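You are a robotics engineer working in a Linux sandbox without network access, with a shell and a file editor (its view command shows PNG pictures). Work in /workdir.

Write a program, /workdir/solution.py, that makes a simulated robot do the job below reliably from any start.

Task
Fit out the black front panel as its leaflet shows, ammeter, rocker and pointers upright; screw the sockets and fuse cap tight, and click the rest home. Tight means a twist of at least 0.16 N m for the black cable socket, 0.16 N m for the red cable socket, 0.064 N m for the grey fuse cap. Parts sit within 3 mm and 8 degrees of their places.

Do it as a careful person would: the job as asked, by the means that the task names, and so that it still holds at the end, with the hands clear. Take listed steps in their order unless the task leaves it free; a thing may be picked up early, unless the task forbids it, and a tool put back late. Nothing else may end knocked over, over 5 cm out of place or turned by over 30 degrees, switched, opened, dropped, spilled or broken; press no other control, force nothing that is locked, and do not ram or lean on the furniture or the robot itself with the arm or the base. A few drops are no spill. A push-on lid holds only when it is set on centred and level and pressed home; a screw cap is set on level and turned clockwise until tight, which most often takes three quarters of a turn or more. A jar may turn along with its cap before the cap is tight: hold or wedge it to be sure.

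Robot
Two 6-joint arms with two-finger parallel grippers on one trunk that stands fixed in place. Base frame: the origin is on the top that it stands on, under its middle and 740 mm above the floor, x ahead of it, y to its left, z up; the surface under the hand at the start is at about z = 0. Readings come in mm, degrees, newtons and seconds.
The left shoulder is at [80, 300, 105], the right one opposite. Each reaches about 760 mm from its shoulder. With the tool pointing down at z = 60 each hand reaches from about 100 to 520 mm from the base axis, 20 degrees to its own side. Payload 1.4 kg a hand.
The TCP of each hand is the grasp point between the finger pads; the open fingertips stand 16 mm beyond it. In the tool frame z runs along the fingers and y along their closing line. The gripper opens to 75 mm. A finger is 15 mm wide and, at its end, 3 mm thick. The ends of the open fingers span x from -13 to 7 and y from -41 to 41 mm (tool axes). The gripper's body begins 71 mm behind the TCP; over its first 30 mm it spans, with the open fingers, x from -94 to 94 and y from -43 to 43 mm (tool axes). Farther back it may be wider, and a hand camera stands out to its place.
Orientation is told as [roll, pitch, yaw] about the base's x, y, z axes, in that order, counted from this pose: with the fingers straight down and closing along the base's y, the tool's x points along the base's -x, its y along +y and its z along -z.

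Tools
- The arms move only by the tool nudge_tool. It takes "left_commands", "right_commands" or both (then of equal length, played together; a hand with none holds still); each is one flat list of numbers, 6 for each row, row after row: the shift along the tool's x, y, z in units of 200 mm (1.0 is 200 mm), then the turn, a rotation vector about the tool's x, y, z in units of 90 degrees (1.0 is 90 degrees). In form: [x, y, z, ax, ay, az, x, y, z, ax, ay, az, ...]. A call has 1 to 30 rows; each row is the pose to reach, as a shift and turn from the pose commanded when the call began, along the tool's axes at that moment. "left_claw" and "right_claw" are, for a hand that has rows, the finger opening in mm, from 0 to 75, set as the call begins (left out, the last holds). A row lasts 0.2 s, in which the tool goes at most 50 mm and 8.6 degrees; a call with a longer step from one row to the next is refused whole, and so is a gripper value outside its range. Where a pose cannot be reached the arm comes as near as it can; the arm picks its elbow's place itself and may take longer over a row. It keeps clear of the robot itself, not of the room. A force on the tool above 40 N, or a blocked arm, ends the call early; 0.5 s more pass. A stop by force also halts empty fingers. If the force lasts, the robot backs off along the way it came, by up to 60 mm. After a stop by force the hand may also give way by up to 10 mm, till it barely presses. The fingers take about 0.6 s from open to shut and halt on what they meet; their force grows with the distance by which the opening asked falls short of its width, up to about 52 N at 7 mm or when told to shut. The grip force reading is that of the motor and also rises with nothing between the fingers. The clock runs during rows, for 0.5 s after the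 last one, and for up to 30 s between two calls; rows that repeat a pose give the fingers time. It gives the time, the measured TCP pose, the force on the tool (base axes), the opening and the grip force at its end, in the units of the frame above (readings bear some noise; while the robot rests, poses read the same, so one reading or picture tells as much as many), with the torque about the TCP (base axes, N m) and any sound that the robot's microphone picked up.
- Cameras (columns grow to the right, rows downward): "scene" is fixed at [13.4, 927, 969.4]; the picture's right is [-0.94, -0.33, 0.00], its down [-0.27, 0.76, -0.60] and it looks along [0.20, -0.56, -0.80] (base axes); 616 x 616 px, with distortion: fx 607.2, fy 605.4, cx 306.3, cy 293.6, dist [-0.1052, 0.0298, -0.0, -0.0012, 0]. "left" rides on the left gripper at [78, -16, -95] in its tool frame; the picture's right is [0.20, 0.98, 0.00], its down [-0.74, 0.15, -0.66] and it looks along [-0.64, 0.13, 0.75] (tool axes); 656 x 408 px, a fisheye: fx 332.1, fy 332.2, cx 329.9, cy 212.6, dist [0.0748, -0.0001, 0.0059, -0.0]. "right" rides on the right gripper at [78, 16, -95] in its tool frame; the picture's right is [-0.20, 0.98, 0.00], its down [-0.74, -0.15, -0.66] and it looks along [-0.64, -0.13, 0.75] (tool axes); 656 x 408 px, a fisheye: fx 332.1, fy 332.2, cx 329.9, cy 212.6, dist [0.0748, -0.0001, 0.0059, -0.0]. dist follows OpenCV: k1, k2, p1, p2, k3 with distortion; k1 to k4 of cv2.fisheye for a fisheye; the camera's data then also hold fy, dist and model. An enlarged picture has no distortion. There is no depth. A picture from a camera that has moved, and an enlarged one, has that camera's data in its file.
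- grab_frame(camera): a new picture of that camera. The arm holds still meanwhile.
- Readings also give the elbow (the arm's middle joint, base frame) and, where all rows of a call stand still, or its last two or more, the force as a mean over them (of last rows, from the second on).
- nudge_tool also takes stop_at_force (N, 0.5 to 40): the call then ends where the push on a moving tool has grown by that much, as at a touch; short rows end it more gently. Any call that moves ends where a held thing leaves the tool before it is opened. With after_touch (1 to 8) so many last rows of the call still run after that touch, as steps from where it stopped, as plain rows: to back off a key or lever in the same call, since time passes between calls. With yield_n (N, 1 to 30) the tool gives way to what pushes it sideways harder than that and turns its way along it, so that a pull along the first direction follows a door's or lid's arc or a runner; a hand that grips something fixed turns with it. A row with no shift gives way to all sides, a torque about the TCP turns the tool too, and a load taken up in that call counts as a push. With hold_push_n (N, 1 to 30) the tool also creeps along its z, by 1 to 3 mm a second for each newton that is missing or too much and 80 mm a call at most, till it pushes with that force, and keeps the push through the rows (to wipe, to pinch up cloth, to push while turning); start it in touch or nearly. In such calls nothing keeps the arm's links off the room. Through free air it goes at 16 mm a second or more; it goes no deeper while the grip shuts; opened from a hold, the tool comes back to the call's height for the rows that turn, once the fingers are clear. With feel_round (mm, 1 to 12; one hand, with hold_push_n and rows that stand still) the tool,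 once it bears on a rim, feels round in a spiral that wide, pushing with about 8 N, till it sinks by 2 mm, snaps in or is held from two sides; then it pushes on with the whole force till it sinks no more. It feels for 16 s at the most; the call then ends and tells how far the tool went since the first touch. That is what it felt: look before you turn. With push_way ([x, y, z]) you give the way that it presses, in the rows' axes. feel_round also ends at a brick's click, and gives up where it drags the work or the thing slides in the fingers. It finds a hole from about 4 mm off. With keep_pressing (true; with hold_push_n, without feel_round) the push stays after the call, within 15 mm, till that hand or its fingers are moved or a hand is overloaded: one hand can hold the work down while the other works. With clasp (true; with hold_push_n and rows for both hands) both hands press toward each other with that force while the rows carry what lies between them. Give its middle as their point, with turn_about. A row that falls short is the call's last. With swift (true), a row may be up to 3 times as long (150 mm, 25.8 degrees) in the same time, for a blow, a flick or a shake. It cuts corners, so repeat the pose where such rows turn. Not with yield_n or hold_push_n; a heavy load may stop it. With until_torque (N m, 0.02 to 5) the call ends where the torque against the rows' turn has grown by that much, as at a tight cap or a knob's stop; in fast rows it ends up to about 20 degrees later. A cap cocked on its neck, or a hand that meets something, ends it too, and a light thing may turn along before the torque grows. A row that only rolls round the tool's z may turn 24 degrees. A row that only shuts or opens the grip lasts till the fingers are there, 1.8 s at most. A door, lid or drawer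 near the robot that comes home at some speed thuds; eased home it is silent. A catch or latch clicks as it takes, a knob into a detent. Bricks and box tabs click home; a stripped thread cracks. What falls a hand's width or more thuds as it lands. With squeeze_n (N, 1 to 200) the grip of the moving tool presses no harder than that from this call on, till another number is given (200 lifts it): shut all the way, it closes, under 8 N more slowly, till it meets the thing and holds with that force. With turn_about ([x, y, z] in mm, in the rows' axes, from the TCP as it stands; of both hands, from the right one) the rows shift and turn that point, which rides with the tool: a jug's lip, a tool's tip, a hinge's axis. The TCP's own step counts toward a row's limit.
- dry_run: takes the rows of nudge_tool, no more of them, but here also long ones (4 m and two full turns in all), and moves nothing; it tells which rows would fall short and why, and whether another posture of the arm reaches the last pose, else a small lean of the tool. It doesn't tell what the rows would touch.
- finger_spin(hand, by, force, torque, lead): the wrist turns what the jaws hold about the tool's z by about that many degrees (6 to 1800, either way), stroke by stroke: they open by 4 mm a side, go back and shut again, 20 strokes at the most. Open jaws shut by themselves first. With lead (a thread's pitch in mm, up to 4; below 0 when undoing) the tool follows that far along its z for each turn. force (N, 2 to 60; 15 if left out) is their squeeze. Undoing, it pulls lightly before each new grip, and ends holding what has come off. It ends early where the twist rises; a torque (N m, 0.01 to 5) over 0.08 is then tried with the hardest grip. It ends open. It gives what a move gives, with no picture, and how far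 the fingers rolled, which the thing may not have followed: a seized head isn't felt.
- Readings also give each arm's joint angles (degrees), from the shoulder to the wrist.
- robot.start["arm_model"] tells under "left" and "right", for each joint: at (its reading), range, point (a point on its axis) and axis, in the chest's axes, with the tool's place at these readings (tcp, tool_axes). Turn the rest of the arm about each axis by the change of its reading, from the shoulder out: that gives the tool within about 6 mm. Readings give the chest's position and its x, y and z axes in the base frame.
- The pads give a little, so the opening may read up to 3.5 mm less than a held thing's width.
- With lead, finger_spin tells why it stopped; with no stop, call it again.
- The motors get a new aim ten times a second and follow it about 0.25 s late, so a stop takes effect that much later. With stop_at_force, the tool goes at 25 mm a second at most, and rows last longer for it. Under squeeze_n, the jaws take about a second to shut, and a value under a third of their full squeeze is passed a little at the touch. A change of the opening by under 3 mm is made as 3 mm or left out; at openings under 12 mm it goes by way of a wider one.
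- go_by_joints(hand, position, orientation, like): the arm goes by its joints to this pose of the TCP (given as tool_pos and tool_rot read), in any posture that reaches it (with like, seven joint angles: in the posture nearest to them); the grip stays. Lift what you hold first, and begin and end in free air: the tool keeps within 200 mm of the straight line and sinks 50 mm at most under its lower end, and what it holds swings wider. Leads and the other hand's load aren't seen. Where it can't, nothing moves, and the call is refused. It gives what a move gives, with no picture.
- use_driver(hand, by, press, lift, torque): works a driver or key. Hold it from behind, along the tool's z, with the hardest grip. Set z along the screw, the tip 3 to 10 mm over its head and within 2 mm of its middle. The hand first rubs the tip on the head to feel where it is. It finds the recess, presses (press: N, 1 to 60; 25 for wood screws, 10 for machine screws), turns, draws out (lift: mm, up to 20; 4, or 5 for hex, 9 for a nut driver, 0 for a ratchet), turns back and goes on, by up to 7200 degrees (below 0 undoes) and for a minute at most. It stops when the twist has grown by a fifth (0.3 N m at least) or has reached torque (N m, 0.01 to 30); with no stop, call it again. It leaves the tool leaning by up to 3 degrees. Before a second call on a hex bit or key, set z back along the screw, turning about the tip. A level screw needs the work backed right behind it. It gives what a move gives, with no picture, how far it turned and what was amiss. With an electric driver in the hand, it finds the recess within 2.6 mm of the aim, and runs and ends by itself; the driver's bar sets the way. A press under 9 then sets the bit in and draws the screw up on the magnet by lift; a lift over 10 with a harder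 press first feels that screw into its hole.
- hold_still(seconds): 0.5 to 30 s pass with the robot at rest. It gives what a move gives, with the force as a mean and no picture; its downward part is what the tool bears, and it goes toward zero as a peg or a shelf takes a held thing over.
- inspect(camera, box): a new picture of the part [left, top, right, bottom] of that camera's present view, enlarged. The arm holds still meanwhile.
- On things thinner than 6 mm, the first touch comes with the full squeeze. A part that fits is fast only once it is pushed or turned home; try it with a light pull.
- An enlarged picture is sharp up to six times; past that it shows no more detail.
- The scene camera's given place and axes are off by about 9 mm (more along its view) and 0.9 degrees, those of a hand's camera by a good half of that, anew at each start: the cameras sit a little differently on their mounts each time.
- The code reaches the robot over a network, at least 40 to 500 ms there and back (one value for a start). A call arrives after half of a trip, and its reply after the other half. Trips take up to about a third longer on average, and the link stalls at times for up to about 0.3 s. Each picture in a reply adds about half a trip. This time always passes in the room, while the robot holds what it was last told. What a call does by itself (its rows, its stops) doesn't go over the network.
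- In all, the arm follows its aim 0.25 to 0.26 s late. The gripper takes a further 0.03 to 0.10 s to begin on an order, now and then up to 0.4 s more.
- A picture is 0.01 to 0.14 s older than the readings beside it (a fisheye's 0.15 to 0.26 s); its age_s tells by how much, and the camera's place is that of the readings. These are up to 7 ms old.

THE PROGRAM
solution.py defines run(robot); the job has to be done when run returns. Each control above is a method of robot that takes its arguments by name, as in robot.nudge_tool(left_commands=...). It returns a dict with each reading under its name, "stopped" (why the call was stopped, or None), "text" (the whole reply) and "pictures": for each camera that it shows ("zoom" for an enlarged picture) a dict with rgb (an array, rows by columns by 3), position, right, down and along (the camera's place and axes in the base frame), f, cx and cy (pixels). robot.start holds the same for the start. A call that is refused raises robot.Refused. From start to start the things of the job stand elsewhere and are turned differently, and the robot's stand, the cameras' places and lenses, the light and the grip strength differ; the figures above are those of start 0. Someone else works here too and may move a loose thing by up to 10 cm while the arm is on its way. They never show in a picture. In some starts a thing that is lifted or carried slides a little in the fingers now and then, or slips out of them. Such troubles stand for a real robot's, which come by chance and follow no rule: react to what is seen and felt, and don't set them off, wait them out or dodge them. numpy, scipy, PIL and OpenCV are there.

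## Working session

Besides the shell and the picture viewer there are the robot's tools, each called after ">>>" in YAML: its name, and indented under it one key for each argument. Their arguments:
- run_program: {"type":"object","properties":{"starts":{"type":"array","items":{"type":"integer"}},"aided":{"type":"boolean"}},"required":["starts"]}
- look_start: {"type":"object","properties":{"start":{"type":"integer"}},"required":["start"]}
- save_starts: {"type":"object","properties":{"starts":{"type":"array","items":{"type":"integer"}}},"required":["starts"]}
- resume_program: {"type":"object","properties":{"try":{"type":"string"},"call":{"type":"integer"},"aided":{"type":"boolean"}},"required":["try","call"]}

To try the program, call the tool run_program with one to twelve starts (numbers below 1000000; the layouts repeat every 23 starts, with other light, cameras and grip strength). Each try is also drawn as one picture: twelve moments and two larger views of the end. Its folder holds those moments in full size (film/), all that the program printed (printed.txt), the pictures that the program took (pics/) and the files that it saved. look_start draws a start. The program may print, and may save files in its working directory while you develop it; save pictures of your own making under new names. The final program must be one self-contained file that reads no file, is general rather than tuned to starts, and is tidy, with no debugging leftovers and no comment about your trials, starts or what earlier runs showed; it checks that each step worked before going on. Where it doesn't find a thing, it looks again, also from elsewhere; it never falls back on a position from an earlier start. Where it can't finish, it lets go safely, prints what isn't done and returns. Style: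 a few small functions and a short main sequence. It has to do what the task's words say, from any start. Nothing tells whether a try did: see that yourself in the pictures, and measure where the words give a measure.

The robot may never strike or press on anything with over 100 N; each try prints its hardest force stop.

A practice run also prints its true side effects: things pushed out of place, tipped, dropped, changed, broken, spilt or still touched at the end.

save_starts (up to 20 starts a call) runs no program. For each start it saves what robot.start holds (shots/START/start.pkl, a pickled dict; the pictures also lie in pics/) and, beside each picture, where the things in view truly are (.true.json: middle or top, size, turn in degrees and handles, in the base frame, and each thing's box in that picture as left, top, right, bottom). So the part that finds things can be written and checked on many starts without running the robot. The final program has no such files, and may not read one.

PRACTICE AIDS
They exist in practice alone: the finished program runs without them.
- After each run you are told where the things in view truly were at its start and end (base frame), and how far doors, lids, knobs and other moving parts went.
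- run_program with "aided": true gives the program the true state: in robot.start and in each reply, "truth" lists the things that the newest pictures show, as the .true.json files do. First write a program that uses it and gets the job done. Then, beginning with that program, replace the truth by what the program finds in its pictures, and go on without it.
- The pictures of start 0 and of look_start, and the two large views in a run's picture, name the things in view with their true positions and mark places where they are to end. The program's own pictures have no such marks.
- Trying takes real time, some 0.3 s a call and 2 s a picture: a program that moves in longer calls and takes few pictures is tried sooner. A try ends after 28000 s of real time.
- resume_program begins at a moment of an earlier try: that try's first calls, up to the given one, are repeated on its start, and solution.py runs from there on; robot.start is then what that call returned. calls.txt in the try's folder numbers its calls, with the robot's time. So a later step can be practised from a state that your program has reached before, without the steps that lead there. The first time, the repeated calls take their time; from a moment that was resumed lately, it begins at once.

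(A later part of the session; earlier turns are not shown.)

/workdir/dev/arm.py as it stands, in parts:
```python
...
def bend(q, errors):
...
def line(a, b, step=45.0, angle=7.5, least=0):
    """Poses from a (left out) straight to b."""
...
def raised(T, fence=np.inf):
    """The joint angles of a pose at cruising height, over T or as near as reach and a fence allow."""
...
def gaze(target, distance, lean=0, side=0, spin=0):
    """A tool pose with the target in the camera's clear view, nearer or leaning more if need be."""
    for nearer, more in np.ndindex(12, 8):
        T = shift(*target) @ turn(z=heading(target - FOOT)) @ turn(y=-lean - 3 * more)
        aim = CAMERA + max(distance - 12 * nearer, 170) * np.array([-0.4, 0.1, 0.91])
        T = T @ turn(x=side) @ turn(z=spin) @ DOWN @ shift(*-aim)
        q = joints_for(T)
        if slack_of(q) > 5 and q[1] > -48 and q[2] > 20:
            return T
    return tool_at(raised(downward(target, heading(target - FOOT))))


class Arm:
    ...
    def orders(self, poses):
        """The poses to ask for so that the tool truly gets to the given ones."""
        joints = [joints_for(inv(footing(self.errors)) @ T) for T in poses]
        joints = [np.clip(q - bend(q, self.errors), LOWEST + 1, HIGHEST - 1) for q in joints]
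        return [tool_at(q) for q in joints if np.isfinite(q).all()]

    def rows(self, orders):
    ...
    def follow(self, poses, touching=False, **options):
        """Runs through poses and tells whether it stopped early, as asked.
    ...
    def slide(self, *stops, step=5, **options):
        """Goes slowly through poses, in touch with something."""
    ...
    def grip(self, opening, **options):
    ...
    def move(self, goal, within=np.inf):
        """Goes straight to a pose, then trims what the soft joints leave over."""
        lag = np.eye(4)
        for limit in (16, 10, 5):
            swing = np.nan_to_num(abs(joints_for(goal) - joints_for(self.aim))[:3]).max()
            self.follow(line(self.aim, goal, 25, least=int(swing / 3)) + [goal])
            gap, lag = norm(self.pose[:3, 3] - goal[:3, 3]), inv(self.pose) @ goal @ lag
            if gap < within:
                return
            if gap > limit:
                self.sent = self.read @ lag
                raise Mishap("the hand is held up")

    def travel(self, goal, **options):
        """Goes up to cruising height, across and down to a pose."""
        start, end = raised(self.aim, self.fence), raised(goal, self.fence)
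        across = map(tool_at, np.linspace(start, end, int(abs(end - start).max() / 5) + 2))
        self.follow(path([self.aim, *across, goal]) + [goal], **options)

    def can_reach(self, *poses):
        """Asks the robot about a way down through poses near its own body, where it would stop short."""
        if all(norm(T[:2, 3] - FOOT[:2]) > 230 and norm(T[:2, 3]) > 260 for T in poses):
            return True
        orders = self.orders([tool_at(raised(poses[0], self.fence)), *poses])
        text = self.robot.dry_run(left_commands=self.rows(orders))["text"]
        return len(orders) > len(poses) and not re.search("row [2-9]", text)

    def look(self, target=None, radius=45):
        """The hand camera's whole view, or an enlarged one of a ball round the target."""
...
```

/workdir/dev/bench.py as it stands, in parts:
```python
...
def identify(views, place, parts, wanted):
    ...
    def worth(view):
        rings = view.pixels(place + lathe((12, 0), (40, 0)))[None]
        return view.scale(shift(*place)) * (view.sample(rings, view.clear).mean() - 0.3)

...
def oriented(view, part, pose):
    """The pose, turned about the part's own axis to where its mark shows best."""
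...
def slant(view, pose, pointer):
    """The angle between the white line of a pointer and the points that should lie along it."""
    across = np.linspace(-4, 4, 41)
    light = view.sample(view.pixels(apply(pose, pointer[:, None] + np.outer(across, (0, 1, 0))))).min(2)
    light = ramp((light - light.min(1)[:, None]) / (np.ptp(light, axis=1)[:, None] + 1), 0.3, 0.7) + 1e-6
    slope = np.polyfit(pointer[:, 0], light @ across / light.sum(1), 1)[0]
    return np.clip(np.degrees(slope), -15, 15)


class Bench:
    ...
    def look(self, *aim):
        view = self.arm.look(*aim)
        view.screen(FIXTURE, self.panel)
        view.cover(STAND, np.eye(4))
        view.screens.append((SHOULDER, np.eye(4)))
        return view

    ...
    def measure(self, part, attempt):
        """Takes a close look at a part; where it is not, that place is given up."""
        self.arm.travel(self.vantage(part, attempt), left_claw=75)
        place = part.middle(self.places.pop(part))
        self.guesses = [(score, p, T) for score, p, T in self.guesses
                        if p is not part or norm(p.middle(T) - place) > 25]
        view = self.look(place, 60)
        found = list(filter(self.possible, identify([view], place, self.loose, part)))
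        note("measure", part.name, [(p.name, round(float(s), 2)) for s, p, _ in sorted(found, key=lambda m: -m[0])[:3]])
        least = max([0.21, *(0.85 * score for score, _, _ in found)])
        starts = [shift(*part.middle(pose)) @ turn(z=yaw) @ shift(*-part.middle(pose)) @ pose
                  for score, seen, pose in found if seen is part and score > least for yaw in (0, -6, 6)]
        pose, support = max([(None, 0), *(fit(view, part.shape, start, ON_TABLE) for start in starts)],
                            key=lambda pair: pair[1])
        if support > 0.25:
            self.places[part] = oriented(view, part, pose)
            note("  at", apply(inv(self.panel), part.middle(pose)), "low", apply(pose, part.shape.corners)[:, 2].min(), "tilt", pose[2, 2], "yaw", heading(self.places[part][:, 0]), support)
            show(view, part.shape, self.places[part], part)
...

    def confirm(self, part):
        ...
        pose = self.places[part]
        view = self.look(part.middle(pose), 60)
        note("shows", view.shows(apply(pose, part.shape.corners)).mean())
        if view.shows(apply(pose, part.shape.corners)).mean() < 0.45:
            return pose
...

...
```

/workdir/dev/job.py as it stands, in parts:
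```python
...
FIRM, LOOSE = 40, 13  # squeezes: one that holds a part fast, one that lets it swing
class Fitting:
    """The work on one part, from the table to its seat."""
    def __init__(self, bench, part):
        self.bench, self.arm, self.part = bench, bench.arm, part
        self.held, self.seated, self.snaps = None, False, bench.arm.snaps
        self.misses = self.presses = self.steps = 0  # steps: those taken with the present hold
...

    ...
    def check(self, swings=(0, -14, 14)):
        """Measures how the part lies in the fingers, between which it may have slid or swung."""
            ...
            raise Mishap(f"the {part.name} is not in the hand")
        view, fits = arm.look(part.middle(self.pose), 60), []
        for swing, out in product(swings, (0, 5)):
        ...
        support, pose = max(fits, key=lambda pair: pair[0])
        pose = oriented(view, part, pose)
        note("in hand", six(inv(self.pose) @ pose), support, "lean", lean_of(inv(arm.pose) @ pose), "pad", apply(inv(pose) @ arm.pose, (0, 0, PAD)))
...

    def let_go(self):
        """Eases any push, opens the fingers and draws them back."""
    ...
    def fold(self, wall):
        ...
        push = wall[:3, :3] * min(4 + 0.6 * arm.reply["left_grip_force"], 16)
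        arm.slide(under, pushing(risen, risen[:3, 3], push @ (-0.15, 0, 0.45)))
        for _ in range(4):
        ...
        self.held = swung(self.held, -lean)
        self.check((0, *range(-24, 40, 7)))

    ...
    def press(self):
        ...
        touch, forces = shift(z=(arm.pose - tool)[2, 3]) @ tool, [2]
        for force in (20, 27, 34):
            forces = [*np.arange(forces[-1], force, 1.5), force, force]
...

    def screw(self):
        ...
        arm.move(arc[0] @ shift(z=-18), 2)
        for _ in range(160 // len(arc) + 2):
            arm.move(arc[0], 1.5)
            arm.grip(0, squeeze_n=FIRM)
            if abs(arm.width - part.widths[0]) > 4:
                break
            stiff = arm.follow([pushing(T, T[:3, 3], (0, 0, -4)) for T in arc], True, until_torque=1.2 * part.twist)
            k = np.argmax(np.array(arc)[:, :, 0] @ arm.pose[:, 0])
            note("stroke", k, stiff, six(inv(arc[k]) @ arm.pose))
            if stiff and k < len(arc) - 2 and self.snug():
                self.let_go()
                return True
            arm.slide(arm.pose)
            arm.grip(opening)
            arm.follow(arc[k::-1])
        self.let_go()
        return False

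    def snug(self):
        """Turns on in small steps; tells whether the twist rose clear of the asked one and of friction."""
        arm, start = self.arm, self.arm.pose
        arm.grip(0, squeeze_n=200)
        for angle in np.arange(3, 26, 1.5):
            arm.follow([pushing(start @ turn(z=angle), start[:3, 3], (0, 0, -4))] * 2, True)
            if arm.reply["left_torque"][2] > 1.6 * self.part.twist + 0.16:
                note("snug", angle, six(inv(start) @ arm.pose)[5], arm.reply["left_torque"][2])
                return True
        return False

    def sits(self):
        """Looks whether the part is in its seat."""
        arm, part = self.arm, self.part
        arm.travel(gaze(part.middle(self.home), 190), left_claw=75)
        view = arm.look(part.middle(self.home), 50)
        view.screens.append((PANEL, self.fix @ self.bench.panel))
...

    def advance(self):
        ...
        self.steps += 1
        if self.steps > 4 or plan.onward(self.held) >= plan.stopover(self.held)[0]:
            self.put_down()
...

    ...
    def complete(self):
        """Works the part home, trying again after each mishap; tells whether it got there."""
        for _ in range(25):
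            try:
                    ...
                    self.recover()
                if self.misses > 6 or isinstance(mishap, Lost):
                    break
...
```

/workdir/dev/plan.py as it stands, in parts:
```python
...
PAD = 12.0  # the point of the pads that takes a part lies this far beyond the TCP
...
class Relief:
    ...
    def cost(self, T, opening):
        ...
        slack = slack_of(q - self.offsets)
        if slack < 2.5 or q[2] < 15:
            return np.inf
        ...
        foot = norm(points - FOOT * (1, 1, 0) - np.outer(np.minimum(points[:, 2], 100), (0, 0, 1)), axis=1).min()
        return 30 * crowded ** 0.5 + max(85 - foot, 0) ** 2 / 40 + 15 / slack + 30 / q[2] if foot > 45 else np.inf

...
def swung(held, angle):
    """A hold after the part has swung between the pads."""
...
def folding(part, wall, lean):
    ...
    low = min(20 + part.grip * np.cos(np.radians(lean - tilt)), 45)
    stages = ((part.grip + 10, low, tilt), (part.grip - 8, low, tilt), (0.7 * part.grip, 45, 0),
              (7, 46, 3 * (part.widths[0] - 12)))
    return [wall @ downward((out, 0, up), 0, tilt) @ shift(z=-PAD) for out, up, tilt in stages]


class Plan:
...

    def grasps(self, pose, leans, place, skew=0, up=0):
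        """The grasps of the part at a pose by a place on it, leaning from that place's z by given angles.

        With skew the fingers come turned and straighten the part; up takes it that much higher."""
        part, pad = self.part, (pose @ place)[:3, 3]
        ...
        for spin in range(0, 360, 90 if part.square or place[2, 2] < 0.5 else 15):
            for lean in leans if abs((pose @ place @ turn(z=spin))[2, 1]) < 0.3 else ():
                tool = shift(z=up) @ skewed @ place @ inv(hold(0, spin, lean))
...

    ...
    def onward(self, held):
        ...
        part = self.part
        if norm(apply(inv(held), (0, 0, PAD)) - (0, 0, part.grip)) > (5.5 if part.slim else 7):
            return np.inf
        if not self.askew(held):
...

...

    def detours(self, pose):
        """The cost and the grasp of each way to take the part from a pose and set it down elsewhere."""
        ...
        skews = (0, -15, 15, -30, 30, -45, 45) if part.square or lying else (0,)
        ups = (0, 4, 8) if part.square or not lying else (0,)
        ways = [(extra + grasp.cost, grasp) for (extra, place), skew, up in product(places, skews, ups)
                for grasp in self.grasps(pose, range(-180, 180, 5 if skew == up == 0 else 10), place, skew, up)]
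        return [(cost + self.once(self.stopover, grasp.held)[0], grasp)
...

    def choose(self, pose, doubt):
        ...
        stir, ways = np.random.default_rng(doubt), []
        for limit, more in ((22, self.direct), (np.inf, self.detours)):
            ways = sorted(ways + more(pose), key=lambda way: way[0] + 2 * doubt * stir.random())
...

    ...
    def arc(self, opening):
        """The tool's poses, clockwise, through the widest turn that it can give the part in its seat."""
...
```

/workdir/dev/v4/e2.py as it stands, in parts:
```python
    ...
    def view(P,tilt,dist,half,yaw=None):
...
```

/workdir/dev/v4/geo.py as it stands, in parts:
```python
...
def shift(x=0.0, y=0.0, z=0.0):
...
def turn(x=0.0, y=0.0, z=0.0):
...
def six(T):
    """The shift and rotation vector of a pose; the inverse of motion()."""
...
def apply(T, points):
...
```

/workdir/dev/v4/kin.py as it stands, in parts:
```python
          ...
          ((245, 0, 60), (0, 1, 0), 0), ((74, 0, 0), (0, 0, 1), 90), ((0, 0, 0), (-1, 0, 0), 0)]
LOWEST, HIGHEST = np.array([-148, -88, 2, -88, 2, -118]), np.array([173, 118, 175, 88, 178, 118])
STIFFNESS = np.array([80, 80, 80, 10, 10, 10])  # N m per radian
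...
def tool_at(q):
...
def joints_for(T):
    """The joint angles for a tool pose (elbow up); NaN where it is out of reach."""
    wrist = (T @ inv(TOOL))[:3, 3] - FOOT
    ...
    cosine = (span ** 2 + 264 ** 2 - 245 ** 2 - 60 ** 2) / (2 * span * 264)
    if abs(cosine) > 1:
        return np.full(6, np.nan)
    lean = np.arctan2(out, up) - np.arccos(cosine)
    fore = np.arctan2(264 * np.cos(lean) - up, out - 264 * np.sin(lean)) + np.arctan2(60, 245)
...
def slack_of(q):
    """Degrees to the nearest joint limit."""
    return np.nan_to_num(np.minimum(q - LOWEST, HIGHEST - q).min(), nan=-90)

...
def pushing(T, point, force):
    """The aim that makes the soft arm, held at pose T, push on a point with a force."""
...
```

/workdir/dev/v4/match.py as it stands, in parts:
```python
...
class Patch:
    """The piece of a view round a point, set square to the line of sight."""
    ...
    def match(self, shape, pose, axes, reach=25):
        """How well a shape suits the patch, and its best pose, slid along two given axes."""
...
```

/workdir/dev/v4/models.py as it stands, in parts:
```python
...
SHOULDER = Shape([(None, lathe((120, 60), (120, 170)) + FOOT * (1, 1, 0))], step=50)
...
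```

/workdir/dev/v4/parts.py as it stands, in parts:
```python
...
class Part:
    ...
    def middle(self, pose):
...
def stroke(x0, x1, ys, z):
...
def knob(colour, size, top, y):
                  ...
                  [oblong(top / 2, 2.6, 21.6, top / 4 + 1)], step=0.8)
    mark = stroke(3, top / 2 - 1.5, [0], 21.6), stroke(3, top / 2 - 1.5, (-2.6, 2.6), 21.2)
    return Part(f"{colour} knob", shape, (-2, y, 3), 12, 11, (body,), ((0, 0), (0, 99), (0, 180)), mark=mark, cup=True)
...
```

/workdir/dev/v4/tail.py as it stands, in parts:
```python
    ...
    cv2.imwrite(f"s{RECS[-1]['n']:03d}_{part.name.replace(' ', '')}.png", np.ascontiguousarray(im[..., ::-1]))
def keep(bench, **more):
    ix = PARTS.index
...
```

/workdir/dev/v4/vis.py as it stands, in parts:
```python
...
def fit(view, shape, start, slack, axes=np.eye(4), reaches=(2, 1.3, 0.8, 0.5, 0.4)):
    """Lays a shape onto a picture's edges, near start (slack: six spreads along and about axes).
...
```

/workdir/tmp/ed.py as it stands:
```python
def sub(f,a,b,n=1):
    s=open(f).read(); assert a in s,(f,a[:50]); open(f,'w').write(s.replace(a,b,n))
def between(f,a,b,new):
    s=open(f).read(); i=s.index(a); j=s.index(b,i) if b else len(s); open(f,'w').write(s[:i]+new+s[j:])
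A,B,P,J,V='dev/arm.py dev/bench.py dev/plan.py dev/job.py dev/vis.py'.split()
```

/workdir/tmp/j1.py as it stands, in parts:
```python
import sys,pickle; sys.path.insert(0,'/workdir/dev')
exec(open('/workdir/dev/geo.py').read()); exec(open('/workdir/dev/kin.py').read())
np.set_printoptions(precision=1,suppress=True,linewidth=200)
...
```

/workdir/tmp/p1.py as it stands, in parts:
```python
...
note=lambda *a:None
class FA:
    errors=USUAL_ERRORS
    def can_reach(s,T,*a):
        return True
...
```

View /workdir/tmp/m.png

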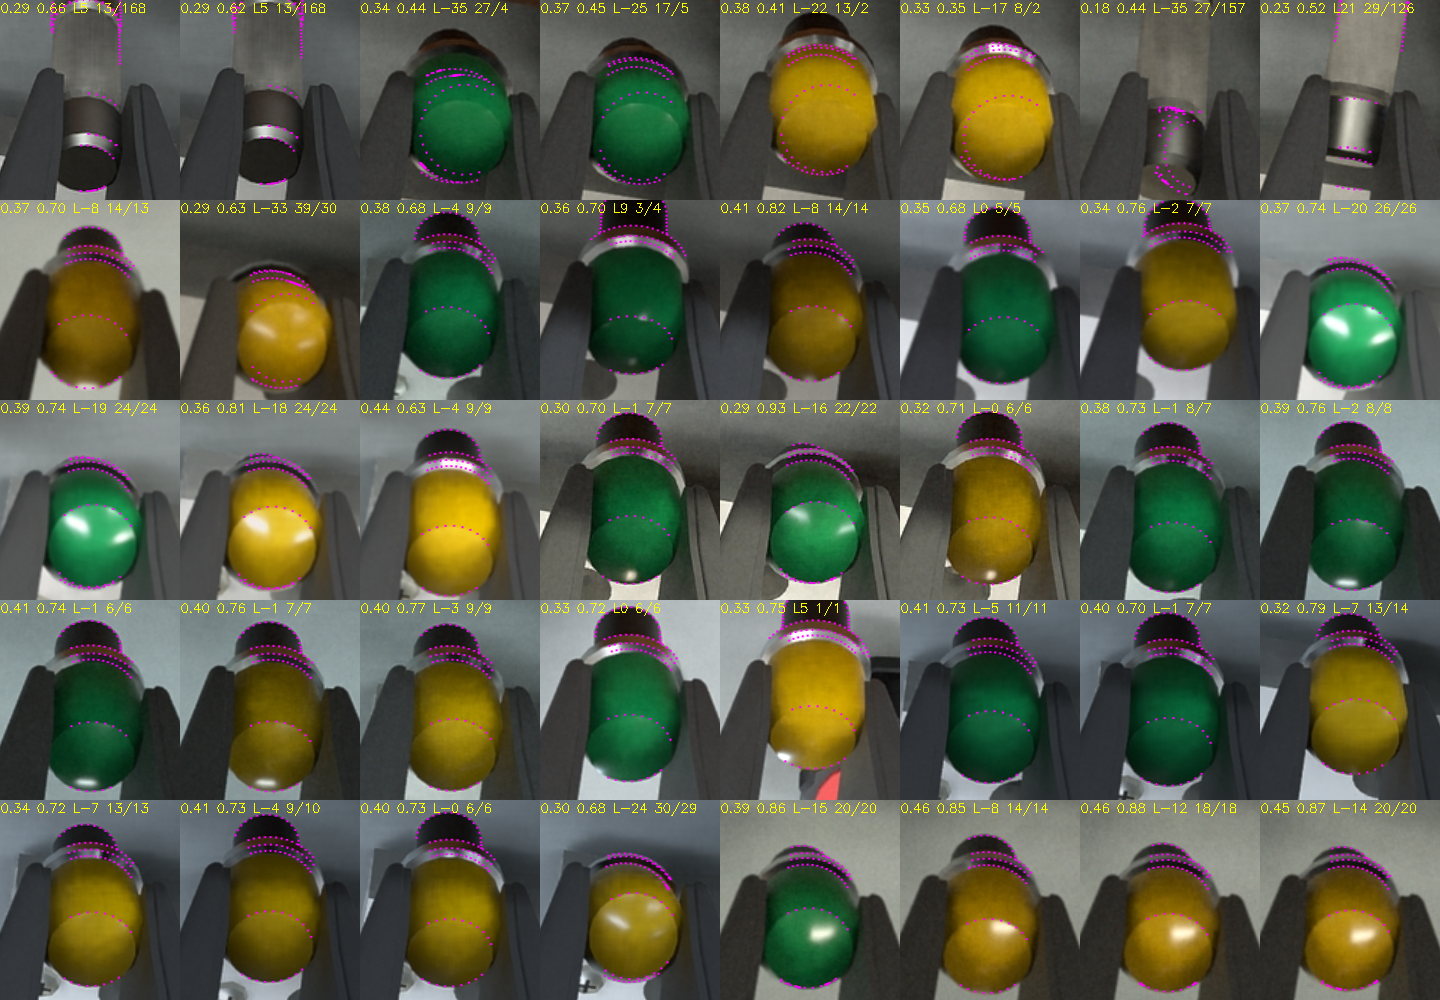

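```bash
cd /workdir; mkdir -p dev/v5; cp dev/{geo,kin,vis,models,parts,match,arm,panel,bench,plan,job,main}.py dev/v5/; cat > tmp/e.py <<'E'
exec(open('/workdir/tmp/ed.py').read())
K='dev/kin.py'
# kinematics without NaN
sub(K,'''    """The joint angles for a tool pose (elbow up); NaN where it is out of reach."""''','''    """The joint angles for a tool pose (elbow up); the arm stretches toward one that is out of reach."""''')
sub(K,'''    if abs(cosine) > 1:
        return np.full(6, np.nan)
    lean = np.arctan2(out, up) - np.arccos(cosine)''','''    lean = np.arctan2(out, up) - np.arccos(np.clip(cosine, -1, 1))''')
sub(K,'np.array([-148, -88, 2, -88, 2, -118])','np.array([-148, -88, 16, -88, 2, -118])')
sub(K,'return np.nan_to_num(np.minimum(q - LOWEST, HIGHEST - q).min(), nan=-90)','return np.minimum(q - LOWEST, HIGHEST - q).min()')
sub(A,'if slack_of(q) > 5 and q[1] > -48 and q[2] > 20:','if slack_of(q) > 5 and q[1] > -48:')
sub(A,'''        joints = [np.clip(q - bend(q, self.errors), LOWEST + 1, HIGHEST - 1) for q in joints]
        return [tool_at(q) for q in joints if np.isfinite(q).all()]''','''        return [tool_at(np.clip(q - bend(q, self.errors), LOWEST + 1, HIGHEST - 1)) for q in joints]''')
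sub(A,'swing = np.nan_to_num(abs(joints_for(goal) - joints_for(self.aim))[:3]).max()','swing = abs(joints_for(goal) - joints_for(self.aim))[:3].max()')
between(A,'        start, end = raised(self.aim','    def can_reach','''        stops = [joints_for(self.aim), raised(self.aim, self.fence), raised(goal, self.fence), joints_for(goal)]
        joints = [q for a, b in zip(stops, stops[1:]) for q in np.linspace(a, b, int(abs(b - a).max() / 5) + 2)[1:]]
        self.follow([*map(tool_at, joints), goal], **options)

''')
sub(A,'''        text = self.robot.dry_run(left_commands=self.rows(orders))["text"]
        return len(orders) > len(poses) and not re.search("row [2-9]", text)''','''        return not re.search("row [2-9]", self.robot.dry_run(left_commands=self.rows(orders))["text"])''')
sub(P,'if slack < 2.5 or q[2] < 15:','if slack < 2.5:')
sub(P,'''        return 30 * crowded ** 0.5 + max(85 - foot, 0) ** 2 / 40 + 15 / slack + 30 / q[2] if foot > 45 else np.inf''','''        return 30 * crowded ** 0.5 + max(85 - foot, 0) ** 2 / 40 + 15 / slack + 25 / (q[2] - 14) if foot > 55 else np.inf''')
# pointer
sub('dev/parts.py','mark = stroke(3, top / 2 - 1.5, [0], 21.6), stroke(3, top / 2 - 1.5, (-2.6, 2.6), 21.2)','mark = stroke(2, top / 2 - 3, [0], 21.6), stroke(2, top / 2 - 3, (-2.6, 2.6), 21.2)')
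sub(B,'np.linspace(-4, 4, 41)','np.linspace(-3.2, 3.2, 41)')
# shoulder hides only in confirm
sub(B,'''        view.screens.append((SHOULDER, np.eye(4)))
        return view''','        return view')
sub(B,'''        view = self.look(part.middle(pose), 60)
        note("shows"''','''        view = self.look(part.middle(pose), 60)
        view.screens.append((SHOULDER, np.eye(4)))
        note("shows"''')
# fold heights
sub(P,'''    stages = ((part.grip + 10, low, tilt), (part.grip - 8, low, tilt), (0.7 * part.grip, 45, 0),
              (7, 46, 3 * (part.widths[0] - 12)))''','''    high = max(part.grip + 14, 42)
    stages = ((part.grip + 10, low, tilt), (part.grip - 8, low, tilt), (0.7 * part.grip, high, 0),
              (7, high - 1, 3 * (part.widths[0] - 12)))''')
sub(J,'push @ (-0.15, 0, 0.45)','push @ (-0.15, 0, 0.35)')
# in-hand check
between(J,'        view, fits = arm.look(part.middle(self.pose), 60), []','        pose = oriented(view, part, pose)','''        view, tool = arm.look(part.middle(self.pose), 60), arm.pose
        patch = Patch(view, part.middle(self.pose), part.shape.radius + 25)
        holds = [shift(z=out) @ turn(z=twist) @ swung(self.held, swing)
                 for out, twist, swing in product((0, -4, 4), (0, -18, 18, -36, 36), swings)]
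        seeds = sorted((patch.match(part.shape, tool @ held, tool[:3, :2].T, 7) for held in holds),
                       key=lambda pair: -pair[0])
        fits = [fit(view, part.shape, start, (2, 2, 2, 2, 4, 2), tool, (3, 2, 1.3, 0.8, 0.5, 0.4))
                for start in (tool @ holds[0], *(seed for _, seed in seeds[:6]))]
        pose, support = max(fits, key=lambda pair: pair[1] + 0.05 * (pair is fits[0]))
''')
sub(J,'self.check((0, *range(-24, 40, 7)))','self.check((0, *range(-28, 50, 8)))')
sub(P,'''        if norm(apply(inv(held), (0, 0, PAD)) - (0, 0, part.grip)) > (5.5 if part.slim else 7):
            return np.inf''','''        off = norm(apply(inv(held), (0, 0, PAD)) - (0, 0, part.grip))
        if off > (5.5 if part.slim else 7) or abs(held[1, 2]) > 0.2:
            return np.inf''')
# press, misses
sub(J,'for force in (20, 27, 34):','for force in (20, 27, 33, 38):')
sub(J,'for _ in range(25):','for _ in range(40):'); sub(J,'self.misses > 6','self.misses > 9')
# screwing
between(J,'        for _ in range(160 // len(arc) + 2):','    def sits(self):','''        for _ in range(160 // len(arc) + 2):
            arm.move(arc[0], 1.5)
            arm.grip(0, squeeze_n=FIRM)
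            if abs(arm.width - part.widths[0]) > 4:
                break
            for k in range(3, len(arc), 3):
                arm.follow([pushing(T, T[:3, 3], (0, 0, -4)) for T in arc[k - 2:k + 1]], True)
                if self.twist > part.twist + 0.05:
                    break
            note("stroke", k, self.twist, six(inv(arc[k]) @ arm.pose))
            if self.twist > part.twist + 0.05 and self.snug(min(8 * (len(arc) - k - 1), 24)):
                self.let_go()
                return True
            arm.slide(arm.pose)
            arm.grip(opening)
            arm.follow(arc[k::-1])
        self.let_go()
        return False

    @property
    def twist(self):
        return self.arm.reply["left_torque"][2]

    def snug(self, room):
        """Turns on in small steps with the hardest grip, till the twist is clear of the asked one and of friction."""
        arm, start, enough = self.arm, self.arm.aim, 1.6 * self.part.twist + 0.16
        for angle in np.arange(0, room, 1.5):
            if self.twist < enough:
                arm.follow([start @ turn(z=angle)] * 3, True, left_claw=0, squeeze_n=200)
                note("snug", angle, self.twist)
        return self.twist >= enough

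''')
# grasps that roll sideways
sub(P,'def grasps(self, pose, leans, place, skew=0, up=0):','def grasps(self, pose, leans, place, skew=0, up=0, roll=0.3):')
sub(P,'With skew the fingers come turned and straighten the part; up takes it that much higher."""','With skew the fingers come turned and straighten the part; up takes it that much higher;\n        roll limits the slope of their closing line."""')
sub(P,'@ turn(z=spin))[2, 1]) < 0.3 else ():','@ turn(z=spin))[2, 1]) < roll else ():')
sub(P,'def detours(self, pose):','def detours(self, pose, cramped=False):')
sub(P,'ups = (0, 4, 8) if part.square or not lying else (0,)','ups = (0, 4, 8) if part.square or not lying else (0, 2, 4) if cramped else (0,)')
sub(P,'''                for grasp in self.grasps(pose, range(-180, 180, 5 if skew == up == 0 else 10), place, skew, up)]''','''                for grasp in self.grasps(pose, range(-180, 180, 5 if skew == up == 0 else 10), place, skew, up,
                                         0.55 if cramped else 0.3)]''')
sub(P,'for limit, more in ((22, self.direct), (np.inf, self.detours)):','for limit, more in ((22, self.direct), (55, self.detours), (np.inf, lambda T: self.detours(T, True))):')
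E
python3 tmp/e.py; sed -n '/def choose/,/raise Mishap/p' dev/plan.py; sed -n 30,45p tmp/p1.py; time python3 tmp/p1.py 0 1 8 10
```

```text
    def choose(self, pose, doubt):
        """The best grasp of the part at a pose; doubt stirs the ranking, for a new try."""
        stir, ways = np.random.default_rng(doubt), []
        for limit, more in ((22, self.direct), (55, self.detours), (np.inf, lambda T: self.detours(T, True))):
            ways = sorted(ways + more(pose), key=lambda way: way[0] + 2 * doubt * stir.random())
            for cost, grasp in ways:
                if cost < limit and self.arm.can_reach(hover(grasp.tool), grasp.tool):
                    note("plan", cost, grasp.cost, "lean", lean_of(grasp.held), "tilt", np.degrees(np.arcsin(-grasp.tool[2, 0])), "pad", apply(inv(grasp.held), (0, 0, PAD)), "open", grasp.opening, "direct" if self.onward(grasp.held) < np.inf else "detour")
                    return grasp
        raise Mishap(f"there is no room to take the {self.part.name}")
  for k in map(int,sys.argv[1:]):
    b=setup(k);t0=time.time();out=[]
    for p in [p for p in PARTS if NAMES[p.name] in LAY[k]]:
        out.append(p.name[:3]+':'+way(b,p));b.loose.remove(p);del b.places[p]
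    print(k,round(time.time()-t0),' '.join(out),flush=True)
0 8 amm:10(4) roc:0(2) gre:-15(23)F yel:0(3)F bla:25(6)>25>0(2) red:0(2) fus:0(2) fus:0(2) red:0(3) blu:5(3)
1 10 amm:0(3)>0>0(2) roc:42(8)>-33>0(2) gre:-5(32)F yel:-10(6)F bla:0(2) fus:0(2) fus:0(2) red:0(3) blu:0(2)
8 17 amm:0(4) roc:47(9)>-33>0(2) gre:0(2)>0>-10(6)F yel:5(11)e>0>-5(7)F bla:0(2) red:35(7)>33>0(2) fus:0(3) fus:0(2) red:0(2) blu:-15(5)
10 16 amm:0(3) roc:8(6)>0>-30(6)>48>0(2) gre:25(14)>25>-10(6)F yel:5(23)>5>-10(6)F bla:0(3) red:0(2) fus:-10(4) fus:0(2) red:0(2) blu:0(2)
real	0m51.556s
user	0m50.156s
sys	0m1.373s
```

```bash
cd /workdir; cat > tmp/e.py <<'E'
exec(open('/workdir/tmp/ed.py').read())
sub(J,'self.held, self.seated, self.snaps = None, False, bench.arm.snaps','self.held, self.sure, self.seated, self.snaps = None, False, False, bench.arm.snaps')
sub(J,'''        if support > 0.25:
            self.held = inv(arm.pose) @ pose''','''        self.sure = support > 0.3
        if self.sure:
            self.held = inv(tool) @ pose''')
sub(J,'if self.steps > 4 or plan.onward','if self.steps > 4 or not self.sure or plan.onward')
sub(J,'part.twist + 0.05','part.twist + 0.04',2)
sub('dev/tail.py',"def keep(bench","""_check = Fitting.check
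def check(self, *a):
    prior = self.held; _check(self, *a); RECS[-1].update(prior=prior, held=self.held, part=self.part.name); pickle.dump(RECS, open('recs.pkl', 'wb'))
Fitting.check = check
def keep(bench""")
E
python3 tmp/e.py; dev/build.sh geo kin vis models parts match arm panel bench plan job tail e12; python3 -c "import solution"
```

```text
(no output)
```

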